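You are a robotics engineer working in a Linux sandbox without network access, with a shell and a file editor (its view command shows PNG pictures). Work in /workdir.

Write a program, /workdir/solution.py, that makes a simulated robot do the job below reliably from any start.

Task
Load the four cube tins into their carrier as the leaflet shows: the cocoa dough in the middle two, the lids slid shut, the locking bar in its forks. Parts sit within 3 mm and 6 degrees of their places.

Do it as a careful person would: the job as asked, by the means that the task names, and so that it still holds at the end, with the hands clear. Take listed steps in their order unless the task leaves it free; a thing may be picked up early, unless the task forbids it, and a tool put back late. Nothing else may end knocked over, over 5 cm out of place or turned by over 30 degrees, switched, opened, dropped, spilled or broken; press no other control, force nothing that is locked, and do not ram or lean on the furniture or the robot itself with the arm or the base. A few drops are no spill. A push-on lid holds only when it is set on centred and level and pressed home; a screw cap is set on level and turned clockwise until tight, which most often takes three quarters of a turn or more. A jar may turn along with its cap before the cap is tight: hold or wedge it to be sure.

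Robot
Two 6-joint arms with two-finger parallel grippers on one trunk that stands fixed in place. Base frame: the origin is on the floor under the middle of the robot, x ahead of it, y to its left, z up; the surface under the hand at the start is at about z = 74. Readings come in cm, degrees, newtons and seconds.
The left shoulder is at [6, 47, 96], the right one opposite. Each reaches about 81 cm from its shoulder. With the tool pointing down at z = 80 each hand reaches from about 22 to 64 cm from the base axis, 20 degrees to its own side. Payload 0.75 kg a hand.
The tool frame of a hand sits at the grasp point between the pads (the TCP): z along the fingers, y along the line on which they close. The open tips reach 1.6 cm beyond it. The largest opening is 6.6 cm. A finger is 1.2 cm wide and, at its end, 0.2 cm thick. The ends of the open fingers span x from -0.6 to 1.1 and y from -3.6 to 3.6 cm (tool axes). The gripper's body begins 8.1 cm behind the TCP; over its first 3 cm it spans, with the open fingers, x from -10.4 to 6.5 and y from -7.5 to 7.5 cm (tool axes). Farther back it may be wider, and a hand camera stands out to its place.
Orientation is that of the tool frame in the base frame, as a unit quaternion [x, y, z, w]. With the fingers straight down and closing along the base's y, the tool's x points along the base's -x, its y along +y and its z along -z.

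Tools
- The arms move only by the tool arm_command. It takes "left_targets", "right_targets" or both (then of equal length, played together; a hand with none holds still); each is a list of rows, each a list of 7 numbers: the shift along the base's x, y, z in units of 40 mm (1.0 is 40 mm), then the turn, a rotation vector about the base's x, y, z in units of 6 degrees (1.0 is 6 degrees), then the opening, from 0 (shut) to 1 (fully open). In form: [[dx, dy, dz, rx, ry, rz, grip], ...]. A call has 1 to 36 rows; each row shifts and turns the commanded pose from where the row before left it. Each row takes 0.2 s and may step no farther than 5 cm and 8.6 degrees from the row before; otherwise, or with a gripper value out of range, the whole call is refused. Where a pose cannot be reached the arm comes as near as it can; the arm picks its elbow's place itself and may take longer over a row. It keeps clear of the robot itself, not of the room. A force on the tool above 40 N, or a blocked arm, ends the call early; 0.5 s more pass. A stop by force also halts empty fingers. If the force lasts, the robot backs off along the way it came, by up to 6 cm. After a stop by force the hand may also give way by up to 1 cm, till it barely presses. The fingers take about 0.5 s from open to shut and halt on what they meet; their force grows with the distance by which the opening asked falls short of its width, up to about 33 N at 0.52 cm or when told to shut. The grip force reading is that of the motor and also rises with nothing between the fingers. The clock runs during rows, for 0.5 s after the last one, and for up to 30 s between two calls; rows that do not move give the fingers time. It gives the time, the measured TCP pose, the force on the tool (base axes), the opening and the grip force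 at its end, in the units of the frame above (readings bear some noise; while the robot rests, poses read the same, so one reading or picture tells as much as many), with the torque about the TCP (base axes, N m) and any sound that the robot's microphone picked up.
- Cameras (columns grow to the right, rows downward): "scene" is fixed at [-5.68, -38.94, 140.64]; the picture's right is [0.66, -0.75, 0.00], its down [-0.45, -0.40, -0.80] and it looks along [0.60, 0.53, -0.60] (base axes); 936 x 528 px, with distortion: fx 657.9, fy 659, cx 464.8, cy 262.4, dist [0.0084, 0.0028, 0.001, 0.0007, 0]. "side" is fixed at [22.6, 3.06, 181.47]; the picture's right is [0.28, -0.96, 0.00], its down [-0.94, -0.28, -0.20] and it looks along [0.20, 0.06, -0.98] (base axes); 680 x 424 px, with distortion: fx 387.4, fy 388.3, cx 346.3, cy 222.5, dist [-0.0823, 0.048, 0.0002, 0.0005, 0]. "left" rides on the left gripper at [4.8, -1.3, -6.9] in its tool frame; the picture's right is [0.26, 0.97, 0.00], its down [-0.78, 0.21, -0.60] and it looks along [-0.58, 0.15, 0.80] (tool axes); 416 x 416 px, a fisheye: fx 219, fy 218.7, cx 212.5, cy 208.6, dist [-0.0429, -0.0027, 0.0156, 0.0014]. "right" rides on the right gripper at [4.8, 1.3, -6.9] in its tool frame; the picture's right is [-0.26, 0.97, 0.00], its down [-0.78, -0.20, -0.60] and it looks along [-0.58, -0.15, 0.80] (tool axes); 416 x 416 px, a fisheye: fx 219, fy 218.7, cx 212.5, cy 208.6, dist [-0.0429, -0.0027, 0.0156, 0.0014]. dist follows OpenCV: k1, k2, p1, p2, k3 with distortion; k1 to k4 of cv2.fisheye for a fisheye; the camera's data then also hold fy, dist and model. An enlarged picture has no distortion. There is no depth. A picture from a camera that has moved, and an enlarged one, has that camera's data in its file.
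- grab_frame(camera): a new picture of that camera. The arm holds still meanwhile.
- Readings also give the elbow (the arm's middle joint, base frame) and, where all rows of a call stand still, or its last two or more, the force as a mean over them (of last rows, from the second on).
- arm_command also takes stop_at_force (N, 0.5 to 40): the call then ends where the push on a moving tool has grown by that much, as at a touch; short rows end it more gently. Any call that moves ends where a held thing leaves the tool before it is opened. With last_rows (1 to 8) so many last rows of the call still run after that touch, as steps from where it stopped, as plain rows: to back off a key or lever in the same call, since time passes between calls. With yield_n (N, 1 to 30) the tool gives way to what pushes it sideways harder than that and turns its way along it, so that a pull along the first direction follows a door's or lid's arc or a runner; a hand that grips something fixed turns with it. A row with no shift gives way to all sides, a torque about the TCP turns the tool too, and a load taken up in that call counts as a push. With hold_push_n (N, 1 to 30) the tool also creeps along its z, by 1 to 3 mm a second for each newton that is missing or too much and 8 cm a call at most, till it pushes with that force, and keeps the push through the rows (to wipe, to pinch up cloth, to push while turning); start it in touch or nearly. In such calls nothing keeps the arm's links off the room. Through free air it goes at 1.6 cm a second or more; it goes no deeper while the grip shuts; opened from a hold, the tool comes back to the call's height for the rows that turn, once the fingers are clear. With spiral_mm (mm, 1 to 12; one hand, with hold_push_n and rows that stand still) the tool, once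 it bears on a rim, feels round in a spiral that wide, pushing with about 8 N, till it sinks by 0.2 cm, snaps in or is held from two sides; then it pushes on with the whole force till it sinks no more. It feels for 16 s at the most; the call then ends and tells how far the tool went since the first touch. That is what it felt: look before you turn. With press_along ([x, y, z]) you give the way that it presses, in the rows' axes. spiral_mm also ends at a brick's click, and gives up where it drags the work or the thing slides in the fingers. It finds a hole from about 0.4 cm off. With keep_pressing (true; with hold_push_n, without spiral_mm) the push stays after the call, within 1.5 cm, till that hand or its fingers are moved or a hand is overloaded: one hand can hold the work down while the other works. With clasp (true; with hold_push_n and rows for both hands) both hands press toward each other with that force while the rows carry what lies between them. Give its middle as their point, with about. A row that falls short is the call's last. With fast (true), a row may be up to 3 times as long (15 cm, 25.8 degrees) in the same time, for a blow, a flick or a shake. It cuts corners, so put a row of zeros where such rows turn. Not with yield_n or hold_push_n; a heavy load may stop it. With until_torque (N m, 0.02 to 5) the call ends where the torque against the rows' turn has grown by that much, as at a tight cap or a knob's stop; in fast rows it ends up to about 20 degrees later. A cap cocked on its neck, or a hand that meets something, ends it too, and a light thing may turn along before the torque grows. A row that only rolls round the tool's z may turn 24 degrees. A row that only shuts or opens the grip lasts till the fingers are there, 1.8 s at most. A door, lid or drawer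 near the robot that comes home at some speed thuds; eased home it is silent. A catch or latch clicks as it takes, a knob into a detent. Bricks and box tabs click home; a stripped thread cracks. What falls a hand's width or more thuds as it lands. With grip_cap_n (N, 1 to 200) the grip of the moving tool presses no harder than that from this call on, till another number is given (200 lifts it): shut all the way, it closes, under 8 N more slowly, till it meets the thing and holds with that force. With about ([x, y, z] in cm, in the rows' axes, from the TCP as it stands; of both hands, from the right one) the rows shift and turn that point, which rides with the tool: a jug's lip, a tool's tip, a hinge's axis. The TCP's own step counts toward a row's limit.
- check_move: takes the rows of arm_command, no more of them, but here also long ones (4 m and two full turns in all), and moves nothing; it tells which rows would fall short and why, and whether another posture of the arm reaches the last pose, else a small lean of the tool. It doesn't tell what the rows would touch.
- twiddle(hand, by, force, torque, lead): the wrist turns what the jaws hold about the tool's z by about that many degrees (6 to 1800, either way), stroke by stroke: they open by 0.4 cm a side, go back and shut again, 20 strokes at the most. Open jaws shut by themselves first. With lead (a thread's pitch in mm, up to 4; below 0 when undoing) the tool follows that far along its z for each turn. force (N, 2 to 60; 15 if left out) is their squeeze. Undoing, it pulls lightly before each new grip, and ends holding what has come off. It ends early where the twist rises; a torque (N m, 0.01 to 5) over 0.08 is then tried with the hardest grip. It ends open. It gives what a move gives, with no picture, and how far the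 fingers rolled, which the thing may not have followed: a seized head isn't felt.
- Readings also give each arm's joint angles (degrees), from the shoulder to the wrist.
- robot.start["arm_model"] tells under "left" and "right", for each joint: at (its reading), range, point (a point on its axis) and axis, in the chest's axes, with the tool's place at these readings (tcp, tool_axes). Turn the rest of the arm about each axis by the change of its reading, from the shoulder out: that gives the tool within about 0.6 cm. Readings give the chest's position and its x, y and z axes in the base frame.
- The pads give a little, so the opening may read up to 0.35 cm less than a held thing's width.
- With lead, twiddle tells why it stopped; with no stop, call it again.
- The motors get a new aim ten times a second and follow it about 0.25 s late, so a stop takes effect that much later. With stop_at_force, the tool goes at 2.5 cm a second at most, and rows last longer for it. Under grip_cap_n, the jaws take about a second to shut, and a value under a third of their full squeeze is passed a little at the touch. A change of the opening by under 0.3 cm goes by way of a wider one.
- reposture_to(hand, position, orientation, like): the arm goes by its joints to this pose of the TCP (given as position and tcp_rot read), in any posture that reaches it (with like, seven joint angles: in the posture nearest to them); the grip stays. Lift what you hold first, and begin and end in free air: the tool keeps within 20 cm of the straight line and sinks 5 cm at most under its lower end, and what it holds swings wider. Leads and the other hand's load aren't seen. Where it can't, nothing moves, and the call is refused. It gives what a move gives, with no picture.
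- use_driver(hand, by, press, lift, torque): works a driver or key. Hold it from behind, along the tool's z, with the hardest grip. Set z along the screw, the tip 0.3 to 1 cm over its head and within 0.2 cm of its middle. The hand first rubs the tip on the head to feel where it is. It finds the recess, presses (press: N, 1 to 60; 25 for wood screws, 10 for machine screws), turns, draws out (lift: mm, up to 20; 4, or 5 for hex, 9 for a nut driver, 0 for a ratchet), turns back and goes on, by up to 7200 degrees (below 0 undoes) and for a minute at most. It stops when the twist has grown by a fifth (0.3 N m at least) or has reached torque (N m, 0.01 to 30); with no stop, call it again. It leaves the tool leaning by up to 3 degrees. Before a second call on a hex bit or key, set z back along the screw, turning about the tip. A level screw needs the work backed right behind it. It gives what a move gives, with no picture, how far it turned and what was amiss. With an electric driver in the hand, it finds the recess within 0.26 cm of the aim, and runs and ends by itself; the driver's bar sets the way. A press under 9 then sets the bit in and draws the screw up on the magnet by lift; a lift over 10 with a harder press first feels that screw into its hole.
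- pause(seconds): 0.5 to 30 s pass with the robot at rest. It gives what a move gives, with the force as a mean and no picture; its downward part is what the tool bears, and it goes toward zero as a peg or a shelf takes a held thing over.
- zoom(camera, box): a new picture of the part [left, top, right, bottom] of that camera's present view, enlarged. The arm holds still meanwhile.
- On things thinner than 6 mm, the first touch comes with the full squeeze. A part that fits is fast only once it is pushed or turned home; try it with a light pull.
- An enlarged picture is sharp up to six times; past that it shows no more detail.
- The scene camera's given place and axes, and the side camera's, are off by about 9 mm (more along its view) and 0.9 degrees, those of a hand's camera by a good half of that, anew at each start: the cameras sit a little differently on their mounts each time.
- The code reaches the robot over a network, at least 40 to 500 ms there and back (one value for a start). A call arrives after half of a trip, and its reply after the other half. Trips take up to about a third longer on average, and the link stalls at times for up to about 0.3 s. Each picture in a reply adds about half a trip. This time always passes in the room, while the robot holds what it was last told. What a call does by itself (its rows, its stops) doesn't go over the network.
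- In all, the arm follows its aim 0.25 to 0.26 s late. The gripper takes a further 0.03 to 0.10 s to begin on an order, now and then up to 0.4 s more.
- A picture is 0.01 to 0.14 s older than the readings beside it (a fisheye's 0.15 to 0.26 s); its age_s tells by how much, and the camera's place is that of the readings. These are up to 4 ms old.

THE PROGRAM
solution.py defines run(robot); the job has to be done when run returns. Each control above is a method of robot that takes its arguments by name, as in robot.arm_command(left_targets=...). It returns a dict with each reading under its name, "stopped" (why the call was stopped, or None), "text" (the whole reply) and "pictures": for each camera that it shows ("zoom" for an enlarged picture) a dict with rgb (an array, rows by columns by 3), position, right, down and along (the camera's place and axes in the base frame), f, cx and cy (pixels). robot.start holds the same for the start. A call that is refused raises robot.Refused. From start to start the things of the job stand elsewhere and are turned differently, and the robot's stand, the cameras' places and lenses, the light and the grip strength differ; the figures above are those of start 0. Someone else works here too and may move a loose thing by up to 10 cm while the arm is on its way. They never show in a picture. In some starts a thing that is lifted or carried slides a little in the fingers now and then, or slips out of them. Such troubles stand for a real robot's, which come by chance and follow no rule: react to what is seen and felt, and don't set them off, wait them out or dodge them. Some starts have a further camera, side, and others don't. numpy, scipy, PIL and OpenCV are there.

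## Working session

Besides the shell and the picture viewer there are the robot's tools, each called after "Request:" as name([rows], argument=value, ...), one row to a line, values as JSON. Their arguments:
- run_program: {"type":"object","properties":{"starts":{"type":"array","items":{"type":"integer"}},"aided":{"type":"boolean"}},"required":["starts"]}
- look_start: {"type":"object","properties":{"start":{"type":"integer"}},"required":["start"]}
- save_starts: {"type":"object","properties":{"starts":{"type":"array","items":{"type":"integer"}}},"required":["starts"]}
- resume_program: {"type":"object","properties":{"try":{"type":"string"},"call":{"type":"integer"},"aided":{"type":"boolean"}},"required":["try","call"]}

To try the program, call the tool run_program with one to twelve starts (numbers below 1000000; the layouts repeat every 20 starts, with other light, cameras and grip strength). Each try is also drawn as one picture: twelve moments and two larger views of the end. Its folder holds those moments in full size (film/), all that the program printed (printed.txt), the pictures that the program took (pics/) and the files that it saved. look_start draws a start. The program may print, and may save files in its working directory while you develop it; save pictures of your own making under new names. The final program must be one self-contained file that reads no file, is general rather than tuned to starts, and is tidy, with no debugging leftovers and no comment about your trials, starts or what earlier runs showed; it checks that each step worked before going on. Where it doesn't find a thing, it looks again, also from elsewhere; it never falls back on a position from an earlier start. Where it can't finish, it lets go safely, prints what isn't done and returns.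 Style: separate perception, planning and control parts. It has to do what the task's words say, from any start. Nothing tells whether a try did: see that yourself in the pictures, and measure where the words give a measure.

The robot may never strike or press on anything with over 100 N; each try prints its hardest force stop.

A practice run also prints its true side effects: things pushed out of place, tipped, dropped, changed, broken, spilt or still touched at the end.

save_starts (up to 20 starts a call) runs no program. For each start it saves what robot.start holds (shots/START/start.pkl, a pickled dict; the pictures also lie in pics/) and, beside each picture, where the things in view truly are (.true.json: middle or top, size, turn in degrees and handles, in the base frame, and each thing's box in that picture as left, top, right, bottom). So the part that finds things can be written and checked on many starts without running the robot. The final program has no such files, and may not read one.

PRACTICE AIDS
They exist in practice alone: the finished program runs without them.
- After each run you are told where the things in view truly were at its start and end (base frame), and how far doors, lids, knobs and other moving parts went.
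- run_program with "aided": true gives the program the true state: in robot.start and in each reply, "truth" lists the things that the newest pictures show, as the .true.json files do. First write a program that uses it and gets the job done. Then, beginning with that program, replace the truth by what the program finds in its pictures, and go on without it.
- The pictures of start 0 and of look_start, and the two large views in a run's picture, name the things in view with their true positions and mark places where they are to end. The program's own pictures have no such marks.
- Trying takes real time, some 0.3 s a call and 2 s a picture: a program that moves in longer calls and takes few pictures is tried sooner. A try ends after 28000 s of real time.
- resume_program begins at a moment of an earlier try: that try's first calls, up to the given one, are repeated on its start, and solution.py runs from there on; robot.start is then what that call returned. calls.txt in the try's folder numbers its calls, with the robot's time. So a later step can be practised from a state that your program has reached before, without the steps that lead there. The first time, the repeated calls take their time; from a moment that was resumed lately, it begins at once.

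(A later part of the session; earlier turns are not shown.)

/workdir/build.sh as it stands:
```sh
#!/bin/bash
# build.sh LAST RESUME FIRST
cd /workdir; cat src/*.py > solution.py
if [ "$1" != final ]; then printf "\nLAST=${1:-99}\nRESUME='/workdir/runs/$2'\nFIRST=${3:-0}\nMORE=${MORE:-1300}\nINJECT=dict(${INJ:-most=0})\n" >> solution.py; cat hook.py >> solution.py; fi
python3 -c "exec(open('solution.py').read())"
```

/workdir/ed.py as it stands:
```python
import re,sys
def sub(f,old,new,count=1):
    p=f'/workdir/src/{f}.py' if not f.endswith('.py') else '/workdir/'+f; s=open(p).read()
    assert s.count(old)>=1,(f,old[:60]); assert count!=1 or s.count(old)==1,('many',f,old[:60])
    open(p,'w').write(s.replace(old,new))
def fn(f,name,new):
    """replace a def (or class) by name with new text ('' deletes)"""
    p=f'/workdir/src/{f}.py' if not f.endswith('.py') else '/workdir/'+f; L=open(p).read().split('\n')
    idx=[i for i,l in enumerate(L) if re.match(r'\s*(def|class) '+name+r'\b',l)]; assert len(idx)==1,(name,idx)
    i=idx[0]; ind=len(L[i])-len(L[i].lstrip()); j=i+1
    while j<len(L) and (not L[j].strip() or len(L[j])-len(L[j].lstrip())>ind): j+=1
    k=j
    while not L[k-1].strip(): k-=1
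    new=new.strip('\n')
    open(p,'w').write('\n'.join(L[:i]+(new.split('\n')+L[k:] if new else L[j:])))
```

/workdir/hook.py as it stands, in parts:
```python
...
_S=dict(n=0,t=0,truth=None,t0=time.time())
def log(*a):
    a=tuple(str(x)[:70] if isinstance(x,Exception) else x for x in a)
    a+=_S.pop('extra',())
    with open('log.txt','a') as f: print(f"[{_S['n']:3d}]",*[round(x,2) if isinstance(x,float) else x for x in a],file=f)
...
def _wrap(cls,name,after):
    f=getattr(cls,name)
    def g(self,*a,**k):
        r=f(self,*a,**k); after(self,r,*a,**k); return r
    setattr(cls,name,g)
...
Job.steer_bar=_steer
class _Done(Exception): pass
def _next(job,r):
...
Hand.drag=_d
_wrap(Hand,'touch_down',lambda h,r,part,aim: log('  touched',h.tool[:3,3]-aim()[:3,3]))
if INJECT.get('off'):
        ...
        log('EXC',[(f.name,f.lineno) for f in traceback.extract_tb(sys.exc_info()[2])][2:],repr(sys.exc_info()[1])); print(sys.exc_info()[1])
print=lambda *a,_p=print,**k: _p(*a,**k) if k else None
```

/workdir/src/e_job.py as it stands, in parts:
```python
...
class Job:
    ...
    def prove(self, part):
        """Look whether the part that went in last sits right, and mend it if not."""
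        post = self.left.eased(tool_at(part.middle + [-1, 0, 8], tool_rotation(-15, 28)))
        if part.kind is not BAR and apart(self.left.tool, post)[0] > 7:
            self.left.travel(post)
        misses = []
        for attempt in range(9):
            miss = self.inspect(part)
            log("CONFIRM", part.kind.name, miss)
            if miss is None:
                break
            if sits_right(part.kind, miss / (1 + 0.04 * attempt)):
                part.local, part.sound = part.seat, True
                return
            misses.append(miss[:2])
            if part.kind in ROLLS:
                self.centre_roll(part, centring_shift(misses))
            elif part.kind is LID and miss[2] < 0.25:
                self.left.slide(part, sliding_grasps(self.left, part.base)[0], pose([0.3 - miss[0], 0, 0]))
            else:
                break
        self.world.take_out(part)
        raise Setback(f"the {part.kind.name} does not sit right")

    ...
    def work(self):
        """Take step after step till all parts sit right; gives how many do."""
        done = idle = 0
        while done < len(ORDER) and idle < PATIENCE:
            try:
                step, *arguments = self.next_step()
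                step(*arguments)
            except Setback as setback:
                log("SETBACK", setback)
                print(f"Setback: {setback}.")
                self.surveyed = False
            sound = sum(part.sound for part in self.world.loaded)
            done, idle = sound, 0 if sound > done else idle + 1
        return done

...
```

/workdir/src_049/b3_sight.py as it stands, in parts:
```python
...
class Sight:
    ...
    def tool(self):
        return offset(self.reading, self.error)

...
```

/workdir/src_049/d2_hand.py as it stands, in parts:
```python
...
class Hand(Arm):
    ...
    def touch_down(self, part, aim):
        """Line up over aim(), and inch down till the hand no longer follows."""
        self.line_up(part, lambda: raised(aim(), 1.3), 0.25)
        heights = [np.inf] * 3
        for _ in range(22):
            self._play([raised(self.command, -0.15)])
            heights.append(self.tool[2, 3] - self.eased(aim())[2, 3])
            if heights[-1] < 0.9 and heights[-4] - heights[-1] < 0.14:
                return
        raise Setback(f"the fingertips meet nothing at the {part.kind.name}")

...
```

```bash
cd /workdir; ./sb 050; ./dr 050 1
```

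```text
start65 
start67 
start71 
start72 27 draw_carrier0: carrier is not where it was
start73 27 draw_carrier0: carrier is not where it was
start74 155 tin2: tin is not where it was
start75 
start76 
65/0: C 31,-14 (31,-18) T 9,10,15 | -27,14>-29,33,-5 C 29,-13 (31,-18) T 19,13,21 | -34,18>-36,33,-4 C 24,-10 (31,-8) T -1,20,10 | -39,19>-28,29,-2 C 26,-10 (31,-8) T 19,2,75 | -51,23>-48,42,-56 C 18,-6 (21,-9)
65/1: C 6,-25 (1,-20) T 8,15,21 | -4,23>-19,21,-4 C 10,-19 (11,-9) T 22,-8,20 | -12,26>-26,22,-3 C 10,-16 (11,-9)
65/2: C -71,-24 (-69,-14) T -9,-8,2 | 65,18>73,-9,0 C -3,-26 (-8,-30) T 2,-2,14 | 4,23>0,25,0 C 13,-18 (1,-20) T 8,-3,11 | -16,25>-25,17,-3 C -6,-3 (0,0)
65/3: C 65,-28 (61,-17) T 12,3,12 | -57,28>-50,41,0 C 16,20 (9,21) T 4,2,10 | -16,-17>-29,-12,-2 C -29,14 (-31,18) T -18,11,13 | 25,-14>28,-6,-1 C -2,9 (-11,9)
67/0: C -19,40 (-22,39) T -4,5,-10 | 15,-37>41,-28,2 C 27,14 (29,12) T 9,11,-5 | -25,-11>-22,2,0 C 19,12 (19,11) T 6,32,-7 | -27,-14>-26,-8,-1 C -4,5 (0,0)
67/1: C -15,28 (-12,29) T 10,1,-12 | 12,-26>28,-20,1 C 13,11 (19,11)
67/2: C 2,-37 (1,-30) T 35,5,3 | 0,33>-11,33,-4 C 1,-14 (-9,-11)
67/3: C 24,0 (20,1) T 22,4,-3 | -22,1>-20,11,-1 C 11,9 (9,11)
71/0: C -10,19 (-10,20) T 8,-18,-7 | 9,-16>15,-12,1 C 12,-5 (10,0)
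71/1: C -18,13 (-20,11) T -8,-2,-8 | 16,-11>18,-13,-1 C -13,5 (-10,10)
71/2: C -62,-30 (-61,-28) T 15,2,-9 | 55,28>69,-4,1 C -2,-35 (-1,-30) T 4,2,-7 | 0,31>1,33,-1 C 15,-12 (10,-10)
71/3: C 31,-45 (29,-41) T 1,19,-3 | -29,39>-37,39,-4 C 9,-10 (0,-10)
72/0: C -26,-38 (-19,-40) T 16,-2,-1 | 24,33>26,34,1 C 4,-22 (10,-20) T 1,6,11 | -5,30>-21,28,-6 C 4,-9 (10,-10)
72/1: C -39,-15 (-40,-11) T -5,-1,-3 | 35,12>44,-11,-1 C 2,-24 (0,-20) T 29,1,2 | -1,21>-10,18,1 C 11,-16 (10,-10)
72/2: C -2,-51 (1,-50) T 2,3,-2 | 2,46>-4,45,2 C -12,-12 (-20,-10)
72/3: C -28,-36 (-29,-41) T -3,14,0 | 26,32>44,18,-3 C 12,-19 (10,-20) T 2,4,4 | -10,17>-12,22,-5 C 5,6 (0,0)
73/0: C -60,1 (-60,3) T -9,-7,-5 | 54,2>53,-29,0 C -18,-31 (-22,-29) T 6,-3,6 | 14,29>9,31,-3 C 1,-16 (-1,-20)
73/1: C -67,9 (-69,14) T 2,-5,-5 | 61,-4>59,-26,2 C -14,-19 (-11,-19) T 13,-8,-4 | 11,18>16,11,1 C 19,-17 (19,-21) T -7,6,7 | -18,14>-19,16,-2 C 14,-11 (9,-11)
73/2: C -47,-14 (-51,-7) T 9,-8,-3 | 41,15>50,-9,-4 C -5,-23 (-11,-19) T -3,3,-1 | 4,21>3,19,0 C 13,-17 (9,-11) T 7,6,-1 | -20,22>-25,14,1 C -10,2 (-20,1)
73/3: C -23,-35 (-32,-38) T 3,4,-1 | 19,32>27,25,0 C -10,-16 (-11,-9)
74/0: C -70,-37 (-66,-37) T 17,-18,-5 | 66,26>69,3,1 C -5,-28 (-6,-41) T -10,1,6 | 10,34>4,34,-5 C 0,-9 (1,-10)
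74/1: C 35,-8 (42,-16) T 6,-4,-1 | -31,11>-32,17,-1 C 11,3 (10,1)
74/2: C 34,31 (27,33) T 16,14,5 | -33,-25>-36,-16,-1 C 15,18 (18,22) T 6,2,-4 | -22,-22>-20,-15,-1 C 6,2 (0,0)
74/3: C -46,-15 (-49,-15) T 9,-18,-5 | 43,10>43,-9,2 C -7,-21 (-8,-21) T -1,-13,-6 | 12,28>24,20,0 C -1,4 (0,0)
75/0: C 10,-32 (17,-32) T 2,-6,7 | -11,28>-23,31,-1 C -7,-8 (-1,-10)
75/1: C -64,-1 (-71,-4) T 1,1,1 | 58,6>60,-21,-2 C -10,-23 (-13,-29) T -3,2,-2 | 8,21>-5,21,0 C -1,-11 (-1,-10)
75/2: C -31,-31 (-32,-27) T 15,-5,-1 | 26,30>32,17,0 C 1,-20 (-2,-20) T -8,-6,3 | -3,28>-20,32,-3 C -12,13 (-9,11)
75/3: C -26,-4 (-31,-7) T 3,3,0 | 23,6>30,-6,3 C -2,-11 (-1,-10)
76/0: C -63,-14 (-60,-21) T -4,-6,2 | 57,12>59,-9,2 C -21,-16 (-20,-20) T 2,12,4 | 27,20>35,15,-1 C 19,-12 (20,-20) T -14,19,12 | -17,11>-20,17,-3 C 15,-8 (20,-10)
76/1: C 14,-25 (10,-20) T 11,5,7 | -13,22>-19,17,1 C 8,-15 (0,-10)
76/2: C -66,-36 (-60,-30) T 15,-9,2 | 60,32>80,21,-2 C 23,-20 (20,-10) T -10,9,6 | -21,18>-16,7,1 C 7,-9 (0,-10)
76/3: C 20,-26 (20,-30) T 12,20,5 | -18,24>-38,26,2 C -10,2 (-20,0)
```

```bash
cd /workdir && python3 - <<'E'
from ed import *
sub('e_job','''            log("CONFIRM", part.kind.name, miss)\n''','')
sub('e_job','''                log("SETBACK", setback)\n''','')
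sub('d2_hand','heights = [np.inf] * 3','heights = [np.inf] * 4')
sub('d2_hand','heights[-4] - heights[-1] < 0.14','heights[-5] - heights[-1] < 0.2')
sub('hook.py',"print=lambda *a,_p=print,**k: _p(*a,**k) if k else None","print=lambda *a,_p=print,**k: _p(*a,**k) if k else log('SETBACK',str(a[0])[9:79]) if str(a[0]).startswith('Setback') else None")
sub('hook.py',"class _Done(Exception): pass","_wrap(Job,'inspect',lambda job,r,part: log('CONFIRM',part.kind.name,r))\nclass _Done(Exception): pass")
sub('hook.py',"h.tool[:3,3]-aim()[:3,3]))","h.tool[:3,3]-aim()[:3,3],_S['last']['left_force']))")
E
grep -n "log(" src/*.py | grep -v "np.log"; MORE=1300 ./build.sh 99
```

```text
(no output)
```

Request:
run_program(starts=[77,78,79,80,81,82,83,84,85,86,87,88], aided=true)

```text
start 77: the program ran to its end; ended at 1278 s after 705 calls; force stops 0; side effects: none; picture: runs/051_start77/film.png
truly, at the start (base frame, cm): tin carrier middle [61.1, 16.8, 77.2], turned -91.0 degrees; cube tin middle [40.2, 37.5, 76.7], turned -97.0 degrees; frozen plain dough roll middle [44.9, 25.0, 76.4], turned -106.0 degrees; sliding lid middle [43.2, -5.6, 75.4], turned -81.0 degrees; cube tin middle [44.3, 51.8, 76.7], turned -68.0 degrees; frozen cocoa dough roll middle [41.1, 11.5, 76.4], turned -36.0 degrees; sliding lid middle [45.6, -18.2, 75.4], turned -105.0 degrees; cube tin middle [64.8, 40.2, 76.7], turned -90.0 degrees; frozen cocoa dough roll middle [39.2, 4.8, 76.4], turned 34.0 degrees; sliding lid middle [63.2, -5.6, 75.4], turned -90.0 degrees; cube tin middle [62.0, 48.8, 76.7], turned -84.0 degrees; frozen plain dough roll middle [43.0, 18.3, 76.4], turned 104.0 degrees; sliding lid middle [67.3, -18.5, 75.4], turned -92.0 degrees; locking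 bar middle [71.3, 26.2, 74.8], turned -89.0 degrees; dough tray middle [42.1, 14.9, 74.4], turned -106.0 degrees; valve cage middle [46.5, -28.5, 75.5], turned -90.0 degrees
truly, at the end (base frame, cm): tin carrier middle [59.5, 17.6, 77.2], turned -95.0 degrees; cube tin middle [59.7, 13.7, 77.1], turned -95.0 degrees; frozen plain dough roll middle [58.9, 6.2, 76.7], turned -112.0 degrees; sliding lid middle [58.9, 6.1, 80.5], turned -95.0 degrees; cube tin middle [60.4, 21.3, 77.1], turned -95.0 degrees; sliding lid middle [59.6, 13.7, 80.5], turned -95.0 degrees; cube tin middle [61.2, 28.9, 77.1], turned -95.0 degrees; sliding lid middle [60.3, 21.2, 80.5], turned -95.0 degrees; cube tin middle [59.0, 6.1, 77.1], turned -95.0 degrees; frozen plain dough roll middle [60.9, 28.8, 76.7], turned 74.0 degrees; sliding lid middle [61.0, 28.9, 80.5], turned -95.0 degrees; locking bar middle [56.3, 18.0, 79.2], turned -95.0 degrees; valve cage middle [46.5, -28.5, 75.5], turned -90.0 degrees; filling spout middle [45.9, -40.7, 76.7], turned -90.0 degrees; valve ball middle [48.5, -36.1, 75.5], turned -90.0 degrees; jam hopper middle [60.0, -41.0, 79.2], turned -90.0 degrees

start 78: the program ran to its end; ended at 1039 s after 545 calls; force stops 0; side effects: none; picture: runs/051_start78/film.png
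truly, at the start (base frame, cm): tin carrier middle [56.4, 17.2, 77.2], turned -95.0 degrees; cube tin middle [41.2, 38.0, 76.7], turned -68.0 degrees; frozen plain dough roll middle [40.3, 25.2, 76.4], turned -92.0 degrees; sliding lid middle [41.2, -6.3, 75.4], turned -90.0 degrees; cube tin middle [39.7, 50.7, 76.7], turned -122.0 degrees; frozen cocoa dough roll middle [39.9, 11.2, 76.4], turned -22.0 degrees; sliding lid middle [47.2, -17.6, 75.4], turned -85.0 degrees; cube tin middle [65.1, 44.1, 76.7], turned -113.0 degrees; frozen cocoa dough roll middle [39.8, 4.2, 76.4], turned 48.0 degrees; sliding lid middle [54.0, -6.6, 75.4], turned -84.0 degrees; cube tin middle [54.6, 44.2, 76.7], turned -105.0 degrees; frozen plain dough roll middle [40.1, 18.2, 76.4], turned 118.0 degrees; sliding lid middle [59.1, -17.1, 75.4], turned -97.0 degrees; locking bar middle [67.2, 12.5, 74.8], turned -88.0 degrees; dough tray middle [40.0, 14.7, 74.4], turned -92.0 degrees; valve cage middle [46.5, -28.5, 75.5], turned -90.0 degrees
truly, at the end (base frame, cm): tin carrier middle [56.4, 17.2, 77.2], turned -95.0 degrees; cube tin middle [56.7, 13.3, 77.1], turned -95.0 degrees; frozen plain dough roll middle [56.2, 5.6, 76.7], turned -121.0 degrees; sliding lid middle [55.9, 5.7, 80.5], turned -94.0 degrees; cube tin middle [56.0, 5.7, 77.1], turned -95.0 degrees; frozen cocoa dough roll middle [56.7, 13.2, 76.7], turned -52.0 degrees; sliding lid middle [57.2, 20.8, 80.5], turned -95.0 degrees; cube tin middle [57.9, 28.4, 77.1], turned -95.0 degrees; sliding lid middle [56.6, 13.2, 80.5], turned -95.0 degrees; cube tin middle [57.3, 20.9, 77.1], turned -95.0 degrees; frozen plain dough roll middle [57.9, 28.4, 76.7], turned 89.0 degrees; sliding lid middle [57.8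, 28.4, 80.5], turned -95.0 degrees; locking bar middle [53.2, 17.5, 79.2], turned -95.0 degrees; valve cage middle [46.5, -28.5, 75.5], turned -90.0 degrees; filling spout middle [45.9, -40.7, 76.7], turned -90.0 degrees; valve ball middle [48.5, -36.1, 75.5], turned -90.0 degrees

start 79: the program ran to its end; ended at 1406 s after 811 calls; force stops 0; side effects: none; picture: runs/051_start79/film.png
truly, at the start (base frame, cm): tin carrier middle [61.1, 16.7, 77.2], turned -91.0 degrees; cube tin middle [45.2, 38.5, 76.7], turned -78.0 degrees; frozen plain dough roll middle [46.0, 27.7, 76.4], turned -79.0 degrees; sliding lid middle [42.7, -4.5, 75.4], turned -104.0 degrees; cube tin middle [35.3, 38.6, 76.7], turned -71.0 degrees; frozen cocoa dough roll middle [48.7, 13.9, 76.4], turned -9.0 degrees; sliding lid middle [46.4, -16.5, 75.4], turned -100.0 degrees; cube tin middle [58.3, 39.1, 76.7], turned -87.0 degrees; frozen cocoa dough roll middle [50.0, 7.0, 76.4], turned 61.0 degrees; sliding lid middle [58.2, -6.2, 75.4], turned -92.0 degrees; cube tin middle [56.7, 51.5, 76.7], turned -81.0 degrees; frozen plain dough roll middle [47.3, 20.8, 76.4], turned 131.0 degrees; sliding lid middle [61.6, -17.4, 75.4], turned -97.0 degrees; locking bar middle [69.7, 14.4, 74.8], turned -93.0 degrees; dough tray middle [48.0, 17.4, 74.4], turned -79.0 degrees; valve cage middle [46.5, -28.5, 75.5], turned -90.0 degrees
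truly, at the end (base frame, cm): tin carrier middle [60.1, 17.4, 77.2], turned -91.0 degrees; cube tin middle [60.7, 13.5, 77.1], turned -91.0 degrees; frozen plain dough roll middle [60.6, 6.0, 76.7], turned -82.0 degrees; sliding lid middle [60.5, 5.9, 80.5], turned -91.0 degrees; cube tin middle [60.6, 5.9, 77.1], turned -1.0 degrees; frozen cocoa dough roll middle [60.6, 13.5, 76.7], turned -35.0 degrees; sliding lid middle [60.6, 21.2, 80.5], turned -92.0 degrees; cube tin middle [60.9, 28.7, 77.1], turned 179.0 degrees; sliding lid middle [60.5, 13.5, 80.5], turned -90.0 degrees; cube tin middle [60.8, 21.1, 77.1], turned -91.0 degrees; frozen plain dough roll middle [60.9, 28.8, 76.7], turned 105.0 degrees; sliding lid middle [60.8, 28.7, 80.5], turned -91.0 degrees; locking bar middle [56.9, 17.4, 79.2], turned -91.0 degrees; valve cage middle [46.5, -28.5, 75.5], turned -90.0 degrees; valve ball middle [48.5, -36.1, 75.5], turned -90.0 degrees; filling spout middle [45.9, -40.7, 76.7], turned -90.0 degrees

start 80: the program ran to its end; ended at 1422 s after 646 calls; force stops 0; side effects: none; picture: runs/051_start80/film.png
truly, at the start (base frame, cm): tin carrier middle [60.6, 17.5, 77.2], turned -86.0 degrees; cube tin middle [43.7, 40.1, 76.7], turned -114.0 degrees; frozen plain dough roll middle [47.2, 25.8, 76.4], turned -85.0 degrees; sliding lid middle [42.2, -5.7, 75.4], turned -110.0 degrees; cube tin middle [47.5, 48.8, 76.7], turned -84.0 degrees; frozen cocoa dough roll middle [48.5, 11.8, 76.4], turned -15.0 degrees; sliding lid middle [40.8, -15.8, 75.4], turned -113.0 degrees; cube tin middle [54.4, 40.8, 76.7], turned -92.0 degrees; frozen cocoa dough roll middle [49.1, 4.9, 76.4], turned 55.0 degrees; sliding lid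 middle [64.9, -8.4, 75.4], turned -103.0 degrees; cube tin middle [57.3, 54.0, 76.7], turned -98.0 degrees; frozen plain dough roll middle [47.9, 18.8, 76.4], turned 125.0 degrees; sliding lid middle [53.2, -9.7, 75.4], turned -67.0 degrees; locking bar middle [68.6, 20.3, 74.8], turned -88.0 degrees; dough tray middle [48.2, 15.3, 74.4], turned -85.0 degrees; valve cage middle [46.5, -28.5, 75.5], turned -90.0 degrees
truly, at the end (base frame, cm): tin carrier middle [58.7, 18.8, 77.2], turned -92.0 degrees; cube tin middle [59.2, 14.9, 77.1], turned -92.0 degrees; frozen plain dough roll middle [58.8, 7.3, 76.7], turned -114.0 degrees; sliding lid middle [58.8, 7.3, 80.5], turned -91.0 degrees; cube tin middle [59.5, 22.5, 77.1], turned -92.0 degrees; frozen cocoa dough roll middle [59.1, 14.8, 76.7], turned -42.0 degrees; sliding lid middle [59.1, 14.8, 80.5], turned -92.0 degrees; cube tin middle [58.9, 7.3, 77.1], turned -92.0 degrees; frozen cocoa dough roll middle [59.4, 22.6, 76.7], turned 28.0 degrees; sliding lid middle [59.6, 30.1, 80.5], turned -92.0 degrees; cube tin middle [59.7, 30.1, 77.1], turned -92.0 degrees; frozen plain dough roll middle [59.7, 30.0, 76.7], turned 101.0 degrees; sliding lid middle [59.3, 22.6, 80.5], turned -92.0 degrees; locking bar middle [55.5, 18.8, 79.2], turned -92.0 degrees; valve cage middle [46.5, -28.5, 75.5], turned -90.0 degrees; filling spout middle [45.9, -40.7, 76.7], turned -90.0 degrees

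start 81: the program ran to its end; ended at 1031 s after 563 calls; force stops 0; side effects: none; picture: runs/051_start81/film.png
truly, at the start (base frame, cm): tin carrier middle [58.7, 17.0, 77.2], turned -93.0 degrees; cube tin middle [40.3, 35.2, 76.7], turned -90.0 degrees; frozen plain dough roll middle [42.8, 25.5, 76.4], turned -90.0 degrees; sliding lid middle [42.9, -5.4, 75.4], turned -99.0 degrees; cube tin middle [34.2, 43.2, 76.7], turned -86.0 degrees; frozen cocoa dough roll middle [42.7, 11.5, 76.4], turned -20.0 degrees; sliding lid middle [33.4, -7.4, 75.4], turned -86.0 degrees; cube tin middle [59.3, 39.2, 76.7], turned -90.0 degrees; frozen cocoa dough roll middle [42.7, 4.5, 76.4], turned 50.0 degrees; sliding lid middle [54.0, -6.4, 75.4], turned -81.0 degrees; cube tin middle [47.9, 43.5, 76.7], turned -99.0 degrees; frozen plain dough roll middle [42.8, 18.5, 76.4], turned 120.0 degrees; sliding lid middle [65.7, -15.7, 75.4], turned -87.0 degrees; locking bar middle [69.1, 15.1, 74.8], turned -85.0 degrees; valve cage middle [46.5, -28.5, 75.5], turned -90.0 degrees; valve ball middle [48.5, -36.1, 75.5], turned -90.0 degrees
truly, at the end (base frame, cm): tin carrier middle [59.2, 16.9, 77.2], turned -93.0 degrees; cube tin middle [60.0, 20.6, 77.1], turned -93.0 degrees; frozen plain dough roll middle [59.3, 5.2, 76.7], turned -140.0 degrees; sliding lid middle [59.4, 13.0, 80.5], turned -93.0 degrees; cube tin middle [59.6, 13.0, 77.1], turned -93.0 degrees; frozen cocoa dough roll middle [59.6, 13.1, 76.7], turned -48.0 degrees; sliding lid middle [59.0, 5.4, 80.5], turned -93.0 degrees; cube tin middle [59.1, 5.4, 77.1], turned -93.0 degrees; frozen cocoa dough roll middle [60.1, 20.6, 76.7], turned 22.0 degrees; sliding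 lid middle [59.9, 20.6, 80.5], turned -92.0 degrees; cube tin middle [60.4, 28.2, 77.1], turned -93.0 degrees; frozen plain dough roll middle [60.3, 28.1, 76.7], turned 90.0 degrees; sliding lid middle [60.3, 28.1, 80.5], turned -93.0 degrees; locking bar middle [56.0, 17.1, 79.2], turned -93.0 degrees; valve cage middle [46.5, -28.5, 75.5], turned -90.0 degrees; filling spout middle [45.9, -40.7, 76.7], turned -90.0 degrees

start 82: the program ran to its end; ended at 1045 s after 590 calls; force stops 0; side effects: none; picture: runs/051_start82/film.png
truly, at the start (base frame, cm): tin carrier middle [57.6, 17.1, 77.2], turned -98.0 degrees; cube tin middle [43.0, 39.6, 76.7], turned -119.0 degrees; frozen plain dough roll middle [44.8, 29.1, 76.4], turned -97.0 degrees; sliding lid middle [42.1, -1.3, 75.4], turned -93.0 degrees; cube tin middle [39.8, 50.1, 76.7], turned -54.0 degrees; frozen cocoa dough roll middle [43.1, 15.2, 76.4], turned -27.0 degrees; sliding lid middle [38.9, -16.7, 75.4], turned -88.0 degrees; cube tin middle [65.0, 45.0, 76.7], turned -110.0 degrees; frozen cocoa dough roll middle [42.2, 8.3, 76.4], turned 43.0 degrees; sliding lid middle [54.0, -6.7, 75.4], turned -98.0 degrees; cube tin middle [56.2, 44.0, 76.7], turned -88.0 degrees; frozen plain dough roll middle [43.9, 22.1, 76.4], turned 113.0 degrees; sliding lid middle [65.7, -14.7, 75.4], turned -112.0 degrees; locking bar middle [71.0, 22.9, 74.8], turned -95.0 degrees; valve cage middle [46.5, -28.5, 75.5], turned -90.0 degrees; valve ball middle [48.5, -36.1, 75.5], turned -90.0 degrees
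truly, at the end (base frame, cm): tin carrier middle [57.8, 17.0, 77.2], turned -97.0 degrees; cube tin middle [57.9, 13.1, 77.1], turned -97.0 degrees; frozen plain dough roll middle [56.9, 5.5, 76.7], turned -104.0 degrees; sliding lid middle [56.8, 5.5, 80.5], turned -97.0 degrees; cube tin middle [56.9, 5.6, 77.1], turned -97.0 degrees; frozen cocoa dough roll middle [57.8, 13.0, 76.7], turned -60.0 degrees; sliding lid middle [57.8, 13.1, 80.5], turned -97.0 degrees; cube tin middle [59.9, 28.2, 77.1], turned -97.0 degrees; frozen cocoa dough roll middle [58.9, 20.5, 76.7], turned 8.0 degrees; sliding lid middle [58.7, 20.7, 80.5], turned -96.0 degrees; cube tin middle [58.9, 20.7, 77.1], turned -97.0 degrees; frozen plain dough roll middle [59.9, 28.3, 76.7], turned 85.0 degrees; sliding lid middle [59.7, 28.2, 80.5], turned -97.0 degrees; locking bar middle [54.7, 17.5, 79.2], turned -97.0 degrees; valve cage middle [46.5, -28.5, 75.5], turned -90.0 degrees; filling spout middle [45.9, -40.7, 76.7], turned -90.0 degrees

start 83: the program ran to its end; ended at 1286 s after 624 calls; force stops 0; side effects: none; picture: runs/051_start83/film.png
truly, at the start (base frame, cm): tin carrier middle [60.1, 17.8, 77.2], turned -92.0 degrees; cube tin middle [42.3, 39.4, 76.7], turned -87.0 degrees; frozen plain dough roll middle [44.5, 29.6, 76.4], turned -91.0 degrees; sliding lid middle [46.5, -6.1, 75.4], turned -94.0 degrees; cube tin middle [42.9, 52.2, 76.7], turned -97.0 degrees; frozen cocoa dough roll middle [44.3, 15.6, 76.4], turned -21.0 degrees; sliding lid middle [41.6, -16.0, 75.4], turned -57.0 degrees; cube tin middle [65.0, 44.5, 76.7], turned -75.0 degrees; frozen cocoa dough roll middle [44.2, 8.6, 76.4], turned 49.0 degrees; sliding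 lid middle [59.7, -6.0, 75.4], turned -120.0 degrees; cube tin middle [62.3, 53.9, 76.7], turned -90.0 degrees; frozen plain dough roll middle [44.4, 22.6, 76.4], turned 119.0 degrees; sliding lid middle [55.6, -17.4, 75.4], turned -112.0 degrees; locking bar middle [68.3, 19.8, 74.8], turned -87.0 degrees; dough tray middle [44.3, 19.1, 74.4], turned -91.0 degrees; valve cage middle [46.5, -28.5, 75.5], turned -90.0 degrees
truly, at the end (base frame, cm): tin carrier middle [59.1, 18.5, 77.2], turned -92.0 degrees; cube tin middle [59.6, 14.7, 77.1], turned -92.0 degrees; frozen plain dough roll middle [59.4, 7.0, 76.7], turned -93.0 degrees; sliding lid middle [59.2, 7.0, 80.5], turned -92.0 degrees; cube tin middle [59.8, 22.3, 77.1], turned -92.0 degrees; frozen cocoa dough roll middle [59.5, 14.7, 76.7], turned -49.0 degrees; sliding lid middle [59.4, 14.6, 80.5], turned -92.0 degrees; cube tin middle [60.1, 29.9, 77.1], turned -92.0 degrees; frozen cocoa dough roll middle [59.7, 22.3, 76.7], turned 21.0 degrees; sliding lid middle [59.7, 22.2, 80.5], turned -92.0 degrees; cube tin middle [59.3, 7.1, 77.1], turned -92.0 degrees; frozen plain dough roll middle [60.2, 29.8, 76.7], turned 92.0 degrees; sliding lid middle [60.0, 29.8, 80.5], turned -92.0 degrees; locking bar middle [55.9, 18.6, 79.2], turned -92.0 degrees; valve cage middle [46.5, -28.5, 75.5], turned -90.0 degrees; filling spout middle [45.9, -40.7, 76.7], turned -90.0 degrees

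start 84: the program ran to its end; ended at 1255 s after 630 calls; force stops 0; side effects: none; picture: runs/051_start84/film.png
truly, at the start (base frame, cm): tin carrier middle [62.6, 16.8, 77.2], turned -89.0 degrees; cube tin middle [41.6, 39.1, 76.7], turned -106.0 degrees; frozen plain dough roll middle [49.0, 27.9, 76.4], turned -110.0 degrees; sliding lid middle [45.8, -5.1, 75.4], turned -119.0 degrees; cube tin middle [40.5, 50.9, 76.7], turned -123.0 degrees; frozen cocoa dough roll middle [44.3, 14.7, 76.4], turned -40.0 degrees; sliding lid middle [46.5, -16.0, 75.4], turned -68.0 degrees; cube tin middle [50.6, 39.2, 76.7], turned -88.0 degrees; frozen cocoa dough roll middle [41.9, 8.1, 76.4], turned 30.0 degrees; sliding lid middle [58.0, -5.7, 75.4], turned -94.0 degrees; cube tin middle [64.7, 48.4, 76.7], turned -54.0 degrees; frozen plain dough roll middle [46.6, 21.3, 76.4], turned 100.0 degrees; sliding lid middle [62.8, -16.8, 75.4], turned -113.0 degrees; locking bar middle [69.8, 24.3, 74.8], turned -88.0 degrees; valve cage middle [46.5, -28.5, 75.5], turned -90.0 degrees; valve ball middle [48.5, -36.1, 75.5], turned -90.0 degrees
truly, at the end (base frame, cm): tin carrier middle [60.3, 17.7, 77.2], turned -97.0 degrees; cube tin middle [60.4, 13.8, 77.1], turned -97.0 degrees; sliding lid middle [59.4, 6.2, 80.5], turned -97.0 degrees; cube tin middle [59.5, 6.3, 77.1], turned -97.0 degrees; frozen cocoa dough roll middle [60.5, 13.8, 76.7], turned -72.0 degrees; sliding lid middle [61.1, 21.4, 80.5], turned -97.0 degrees; cube tin middle [61.3, 21.4, 77.1], turned -97.0 degrees; frozen cocoa dough roll middle [61.3, 21.4, 76.7], turned -1.0 degrees; sliding lid middle [60.3, 13.8, 80.5], turned -97.0 degrees; cube tin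 middle [62.2, 29.0, 77.1], turned -97.0 degrees; frozen plain dough roll middle [62.2, 28.9, 76.7], turned 67.0 degrees; sliding lid middle [62.1, 29.0, 80.5], turned -97.0 degrees; locking bar middle [57.1, 18.1, 79.2], turned -97.0 degrees; valve cage middle [46.5, -28.5, 75.5], turned -90.0 degrees; filling spout middle [45.9, -40.7, 76.7], turned -90.0 degrees; valve ball middle [48.5, -36.1, 75.5], turned -90.0 degrees

start 85: the program ran to its end; ended at 1164 s after 659 calls; force stops 0; side effects: none; picture: runs/051_start85/film.png
truly, at the start (base frame, cm): tin carrier middle [59.2, 16.5, 77.2], turned -88.0 degrees; cube tin middle [41.3, 41.2, 76.7], turned -85.0 degrees; frozen plain dough roll middle [45.9, 31.0, 76.4], turned -95.0 degrees; sliding lid middle [44.7, -1.8, 75.4], turned -110.0 degrees; cube tin middle [41.8, 50.7, 76.7], turned -101.0 degrees; frozen cocoa dough roll middle [44.7, 17.0, 76.4], turned -25.0 degrees; sliding lid middle [42.9, -13.9, 75.4], turned -69.0 degrees; cube tin middle [57.2, 40.7, 76.7], turned -74.0 degrees; frozen cocoa dough roll middle [44.1, 10.1, 76.4], turned 45.0 degrees; sliding lid middle [55.8, -6.4, 75.4], turned -91.0 degrees; cube tin middle [60.5, 51.6, 76.7], turned -115.0 degrees; frozen plain dough roll middle [45.3, 24.0, 76.4], turned 115.0 degrees; sliding lid middle [55.3, -16.6, 75.4], turned -59.0 degrees; locking bar middle [67.8, 12.0, 74.8], turned -90.0 degrees; dough tray middle [45.0, 20.5, 74.4], turned -95.0 degrees; valve cage middle [46.5, -28.5, 75.5], turned -90.0 degrees
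truly, at the end (base frame, cm): tin carrier middle [57.6, 17.4, 77.2], turned -94.0 degrees; cube tin middle [57.9, 13.5, 77.1], turned -94.0 degrees; frozen plain dough roll middle [57.6, 5.9, 76.7], turned -100.0 degrees; sliding lid middle [57.3, 6.0, 80.5], turned -94.0 degrees; cube tin middle [58.4, 21.1, 77.1], turned -94.0 degrees; frozen cocoa dough roll middle [57.8, 13.5, 76.7], turned -54.0 degrees; sliding lid middle [57.8, 13.5, 80.5], turned -93.0 degrees; cube tin middle [57.4, 6.0, 77.1], turned -94.0 degrees; frozen cocoa dough roll middle [58.4, 21.1, 76.7], turned 15.0 degrees; sliding lid middle [58.2, 21.0, 80.5], turned -94.0 degrees; cube tin middle [58.9, 28.7, 77.1], turned -94.0 degrees; frozen plain dough roll middle [58.8, 28.7, 76.7], turned 87.0 degrees; sliding lid middle [58.8, 28.6, 80.5], turned -94.0 degrees; locking bar middle [54.4, 17.7, 79.2], turned -93.0 degrees; valve cage middle [46.5, -28.5, 75.5], turned -90.0 degrees; filling spout middle [45.9, -40.7, 76.7], turned -90.0 degrees

start 86: the program ran to its end; ended at 1090 s after 580 calls; force stops 0; side effects: none; picture: runs/051_start86/film.png
truly, at the start (base frame, cm): tin carrier middle [61.1, 16.8, 77.2], turned -93.0 degrees; cube tin middle [35.4, 30.6, 76.7], turned -89.0 degrees; frozen plain dough roll middle [46.4, 25.4, 76.4], turned -96.0 degrees; sliding lid middle [41.1, -6.2, 75.4], turned -95.0 degrees; cube tin middle [48.5, 42.4, 76.7], turned -93.0 degrees; frozen cocoa dough roll middle [45.0, 11.5, 76.4], turned -26.0 degrees; sliding lid middle [39.5, -15.6, 75.4], turned -101.0 degrees; cube tin middle [61.3, 39.1, 76.7], turned -92.0 degrees; frozen cocoa dough roll middle [44.3, 4.5, 76.4], turned 44.0 degrees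; sliding lid middle [52.7, -6.9, 75.4], turned -94.0 degrees; cube tin middle [64.1, 54.3, 76.7], turned -76.0 degrees; frozen plain dough roll middle [45.7, 18.4, 76.4], turned 114.0 degrees; sliding lid middle [66.4, -17.2, 75.4], turned -105.0 degrees; locking bar middle [69.5, 14.4, 74.8], turned -87.0 degrees; dough tray middle [45.3, 14.9, 74.4], turned -96.0 degrees; valve cage middle [46.5, -28.5, 75.5], turned -90.0 degrees
truly, at the end (base frame, cm): tin carrier middle [58.5, 18.1, 77.2], turned -92.0 degrees; cube tin middle [58.7, 6.6, 77.1], turned -92.0 degrees; frozen plain dough roll middle [58.7, 6.6, 76.7], turned -122.0 degrees; sliding lid middle [58.6, 6.7, 80.5], turned -92.0 degrees; cube tin middle [59.0, 14.2, 77.1], turned -92.0 degrees; frozen cocoa dough roll middle [58.9, 14.2, 76.7], turned -52.0 degrees; sliding lid middle [58.9, 14.1, 80.5], turned -92.0 degrees; cube tin middle [59.2, 21.8, 77.1], turned -92.0 degrees; frozen cocoa dough roll middle [59.4, 21.7, 76.7], turned 17.0 degrees; sliding lid middle [59.0, 21.8, 80.5], turned -90.0 degrees; cube tin middle [59.4, 29.4, 77.1], turned -92.0 degrees; frozen plain dough roll middle [59.4, 29.3, 76.7], turned 90.0 degrees; sliding lid middle [59.3, 29.3, 80.5], turned -92.0 degrees; locking bar middle [55.3, 18.2, 79.2], turned -92.0 degrees; valve cage middle [46.5, -28.5, 75.5], turned -90.0 degrees; filling spout middle [45.9, -40.7, 76.7], turned -90.0 degrees

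start 87: the program ran to its end; ended at 1657 s after 729 calls; force stops 0; side effects: none; picture: runs/051_start87/film.png
truly, at the start (base frame, cm): tin carrier middle [62.2, 17.7, 77.2], turned -89.0 degrees; cube tin middle [48.3, 39.2, 76.7], turned -101.0 degrees; frozen plain dough roll middle [40.2, 30.0, 76.4], turned -92.0 degrees; sliding lid middle [50.5, 3.6, 75.4], turned -106.0 degrees; cube tin middle [38.6, 41.0, 76.7], turned -61.0 degrees; frozen cocoa dough roll middle [39.8, 16.0, 76.4], turned -22.0 degrees; sliding lid middle [46.6, -20.6, 75.4], turned -95.0 degrees; cube tin middle [59.8, 39.6, 76.7], turned -90.0 degrees; frozen cocoa dough roll middle [39.5, 9.0, 76.4], turned 48.0 degrees; sliding lid middle [47.9, -7.1, 75.4], turned -102.0 degrees; cube tin middle [60.0, 50.0, 76.7], turned -116.0 degrees; frozen plain dough roll middle [40.0, 23.0, 76.4], turned 118.0 degrees; sliding lid middle [63.6, -13.4, 75.4], turned -103.0 degrees; locking bar middle [70.5, 17.0, 74.8], turned -90.0 degrees; dough tray middle [39.9, 19.5, 74.4], turned -92.0 degrees; valve cage middle [46.5, -28.5, 75.5], turned -90.0 degrees
truly, at the end (base frame, cm): tin carrier middle [61.1, 17.9, 77.2], turned -94.0 degrees; cube tin middle [61.5, 14.0, 77.1], turned -94.0 degrees; frozen plain dough roll middle [61.0, 6.4, 76.7], turned -146.0 degrees; sliding lid middle [60.8, 6.4, 80.5], turned -94.0 degrees; cube tin middle [61.0, 6.5, 77.1], turned -94.0 degrees; frozen cocoa dough roll middle [61.4, 14.1, 76.7], turned -54.0 degrees; sliding lid middle [61.7, 21.6, 80.5], turned -92.0 degrees; cube tin middle [62.4, 29.2, 77.1], turned 176.0 degrees; frozen cocoa dough roll middle [62.0, 21.6, 76.7], turned 19.0 degrees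; sliding lid middle [61.3, 14.0, 80.5], turned -94.0 degrees; cube tin middle [61.9, 21.6, 77.1], turned -93.0 degrees; frozen plain dough roll middle [62.5, 29.2, 76.7], turned 92.0 degrees; sliding lid middle [62.2, 29.2, 80.5], turned -93.0 degrees; locking bar middle [57.9, 18.2, 79.2], turned -94.0 degrees; valve cage middle [46.5, -28.5, 75.5], turned -90.0 degrees; filling spout middle [45.9, -40.7, 76.7], turned -90.0 degrees

start 88: the program ran to its end; ended at 1136 s after 603 calls; force stops 0; side effects: none; picture: runs/051_start88/film.png
truly, at the start (base frame, cm): tin carrier middle [62.1, 16.4, 77.2], turned -89.0 degrees; cube tin middle [44.4, 40.4, 76.7], turned -82.0 degrees; frozen plain dough roll middle [44.8, 26.6, 76.4], turned -105.0 degrees; sliding lid middle [41.7, -5.4, 75.4], turned -98.0 degrees; cube tin middle [40.2, 51.0, 76.7], turned -118.0 degrees; frozen cocoa dough roll middle [41.2, 13.1, 76.4], turned -35.0 degrees; sliding lid middle [38.3, -15.2, 75.4], turned -66.0 degrees; cube tin middle [59.0, 40.8, 76.7], turned -73.0 degrees; frozen cocoa dough roll middle [39.5, 6.3, 76.4], turned 35.0 degrees; sliding lid middle [66.1, -9.6, 75.4], turned -75.0 degrees; cube tin middle [56.1, 50.0, 76.7], turned -108.0 degrees; frozen plain dough roll middle [43.0, 19.8, 76.4], turned 105.0 degrees; sliding lid middle [57.3, -10.3, 75.4], turned -89.0 degrees; locking bar middle [69.3, 13.2, 74.8], turned -89.0 degrees; valve cage middle [46.5, -28.5, 75.5], turned -90.0 degrees; dough tray middle [42.1, 16.5, 74.4], turned -105.0 degrees
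truly, at the end (base frame, cm): tin carrier middle [59.9, 17.4, 77.2], turned -97.0 degrees; cube tin middle [60.0, 13.5, 77.1], turned -97.0 degrees; frozen plain dough roll middle [59.0, 6.0, 76.7], turned -112.0 degrees; sliding lid middle [58.9, 5.9, 80.5], turned -97.0 degrees; cube tin middle [59.1, 6.0, 77.1], turned -97.0 degrees; frozen cocoa dough roll middle [59.9, 13.4, 76.7], turned -65.0 degrees; sliding lid middle [59.9, 13.5, 80.5], turned -97.0 degrees; cube tin middle [61.9, 28.6, 77.1], turned -97.0 degrees; frozen cocoa dough roll middle [61.0, 21.0, 76.7], turned 4.0 degrees; sliding lid middle [61.7, 28.6, 80.5], turned -97.0 degrees; cube tin middle [60.9, 21.1, 77.1], turned -97.0 degrees; frozen plain dough roll middle [61.8, 28.8, 76.7], turned 74.0 degrees; sliding lid middle [60.8, 21.1, 80.5], turned -97.0 degrees; locking bar middle [56.7, 17.8, 79.2], turned -97.0 degrees; valve cage middle [46.5, -28.5, 75.5], turned -90.0 degrees; filling spout middle [45.9, -40.7, 76.7], turned -90.0 degrees
```

```bash
cd /workdir; ./sb 051; ./dr 051 1 | grep ' T '; ./fin 051 | sed 's/| seen.*| roll/| roll/'; grep -h touched runs/051*/log.txt | awk '{print $NF}' | tr -d ']' | sort -n | tr '\n' ' '
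```

```text
start77 705 lock12: == end 13 0 1277.8 1726
start78 545 lock12: == end 13 0 1039.0 1448
start79 225 roll4: plain roll has turned too far in fingers. | 811 lock12: == end 13 0 1405.8 1926
start80 364 close_tin8: stopped in row 8 (left hand): held thing left tool; comman | 370 start_afresh8: lid slipped out of fingers. | 646 lock12: == end 13 0 1421.8 1765
start81 563 lock12: == end 13 0 1030.5 1496
start82 104 tin1: tin is not where it was. | 590 lock12: == end 13 0 1045.0 1560
start83 386 close_tin9: lid is not where it was. | 624 lock12: == end 13 0 1286.3 1739
start84 535 lock12: bar slipped out of fingers. | 536 start_afresh12: stopped in row 1 (left hand): held thing left tool; comman | 630 lock12: == end 13 0 1255.1 1705
start85 659 lock12: == end 13 0 1164.3 1647
start86 580 lock12: == end 13 0 1090.1 1531
start87 244 roll5: stopped in row 21 (left hand): held thing left tool; comma | 250 start_afresh5: cocoa roll slipped out of fingers. | 729 lock12: == end 13 0 1656.4 1960
start88 603 lock12: == end 13 0 1136.3 1621
77/1: C -37,25 (-33,27) T 0,-5,3 | 31,-26>45,-31,-2 C 8,3 (9,11)
77/2: C -1,26 (-3,30) T 4,29,6 | -2,-23>27,-20,1 C 27,11 (19,12) T 23,10,13 | -25,-7>-25,4,1 C 20,10 (19,12) T 26,-3,10 | -29,-11>-31,3,1 C 14,10 (8,21)
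79/2: C -28,-6 (-30,-10) T 12,2,4 | 25,5>36,1,-2 C 9,-9 (10,0)
79/3: C 22,14 (20,10) T 15,6,0 | -20,-13>-24,4,3 C 0,20 (0,20) T -8,9,4 | 0,-18>14,-12,-2 C 5,12 (0,10)
80/3: C -29,-10 (-30,-1) T 6,9,-4 | 27,8>30,-9,1 C -2,-11 (-10,-10)
81/1: C -17,13 (-10,9) T 4,-5,-4 | 15,-12>21,-14,0 C 3,4 (9,10)
81/3: C -47,0 (-50,-2) T 12,7,3 | 42,-2>46,-12,-1 C -1,-11 (0,0)
82/2: C -30,-12 (-28,-14) T 8,5,0 | 28,7>33,-9,-1 C -4,-13 (-9,-11)
84/3: C -42,6 (-50,-6) T 27,6,1 | 36,-10>39,-13,-4 C 2,-5 (0,0)
85/2: C -36,-11 (-39,-12) T 4,6,0 | 33,8>35,-14,0 C 5,-20 (1,-20) T 19,-3,2 | -3,19>-15,16,-1 C -20,6 (-20,-1) T 0,12,1 | 18,-7>19,-11,0 C 2,-3 (0,0)
87/3: C -34,14 (-31,18) T 12,9,4 | 30,-14>40,-13,1 C 12,8 (19,11)
88/3: C -28,13 (-32,16) T 13,-2,-1 | 24,-14>29,-9,1 C -8,13 (-11,9)
051_start77 lid dx -0.10 -0.10 -0.09 -0.15 | roll 0.11 0.10 0.14 0.25 | tin 0.21 bar 0.15
051_start78 lid dx -0.10 -0.09 -0.09 -0.10 | roll 0.22 0.15 0.00 0.00 | tin 0.15 bar 0.09
051_start79 lid dx -0.10 -0.13 -0.20 -0.10 | roll 0.03 0.08 0.15 0.12 | tin 0.12 bar 0.09
051_start80 lid dx -0.10 -0.11 -0.13 -0.10 | roll 0.10 0.14 0.05 0.10 | tin 0.16 bar 0.13
051_start81 lid dx -0.10 -0.13 -0.11 -0.09 | roll 0.28 0.03 0.03 0.11 | tin 0.13 bar 0.08
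051_start82 lid dx -0.09 -0.10 -0.13 -0.13 | roll 0.10 0.14 0.13 0.12 | tin 0.16 bar 0.12
051_start83 lid dx -0.10 -0.20 -0.10 -0.10 | roll 0.14 0.10 0.10 0.14 | tin 0.13 bar 0.07
051_start84 lid dx -0.16 -0.09 -0.13 -0.10 | roll 0.05 0.10 0.09 0.03 | tin 0.13 bar 0.10
051_start85 lid dx -0.10 -0.10 -0.16 -0.09 | roll 0.22 0.10 0.02 0.10 | tin 0.10 bar 0.11
051_start86 lid dx -0.10 -0.10 -0.13 -0.10 | roll 0.00 0.10 0.17 0.03 | tin 0.16 bar 0.07
051_start87 lid dx -0.13 -0.13 -0.13 -0.13 | roll 0.07 0.11 0.03 0.10 | tin 0.16 bar 0.11
051_start88 lid dx -0.13 -0.11 -0.09 -0.12 | roll 0.03 0.14 0.11 0.17 | tin 0.15 bar 0.10
6.2 6.5 8.0 8.1 8.2 8.2 8.3 8.3 8.3 8.3 8.5 8.8 9.3 9.3 9.5 9.8 10.4 
```

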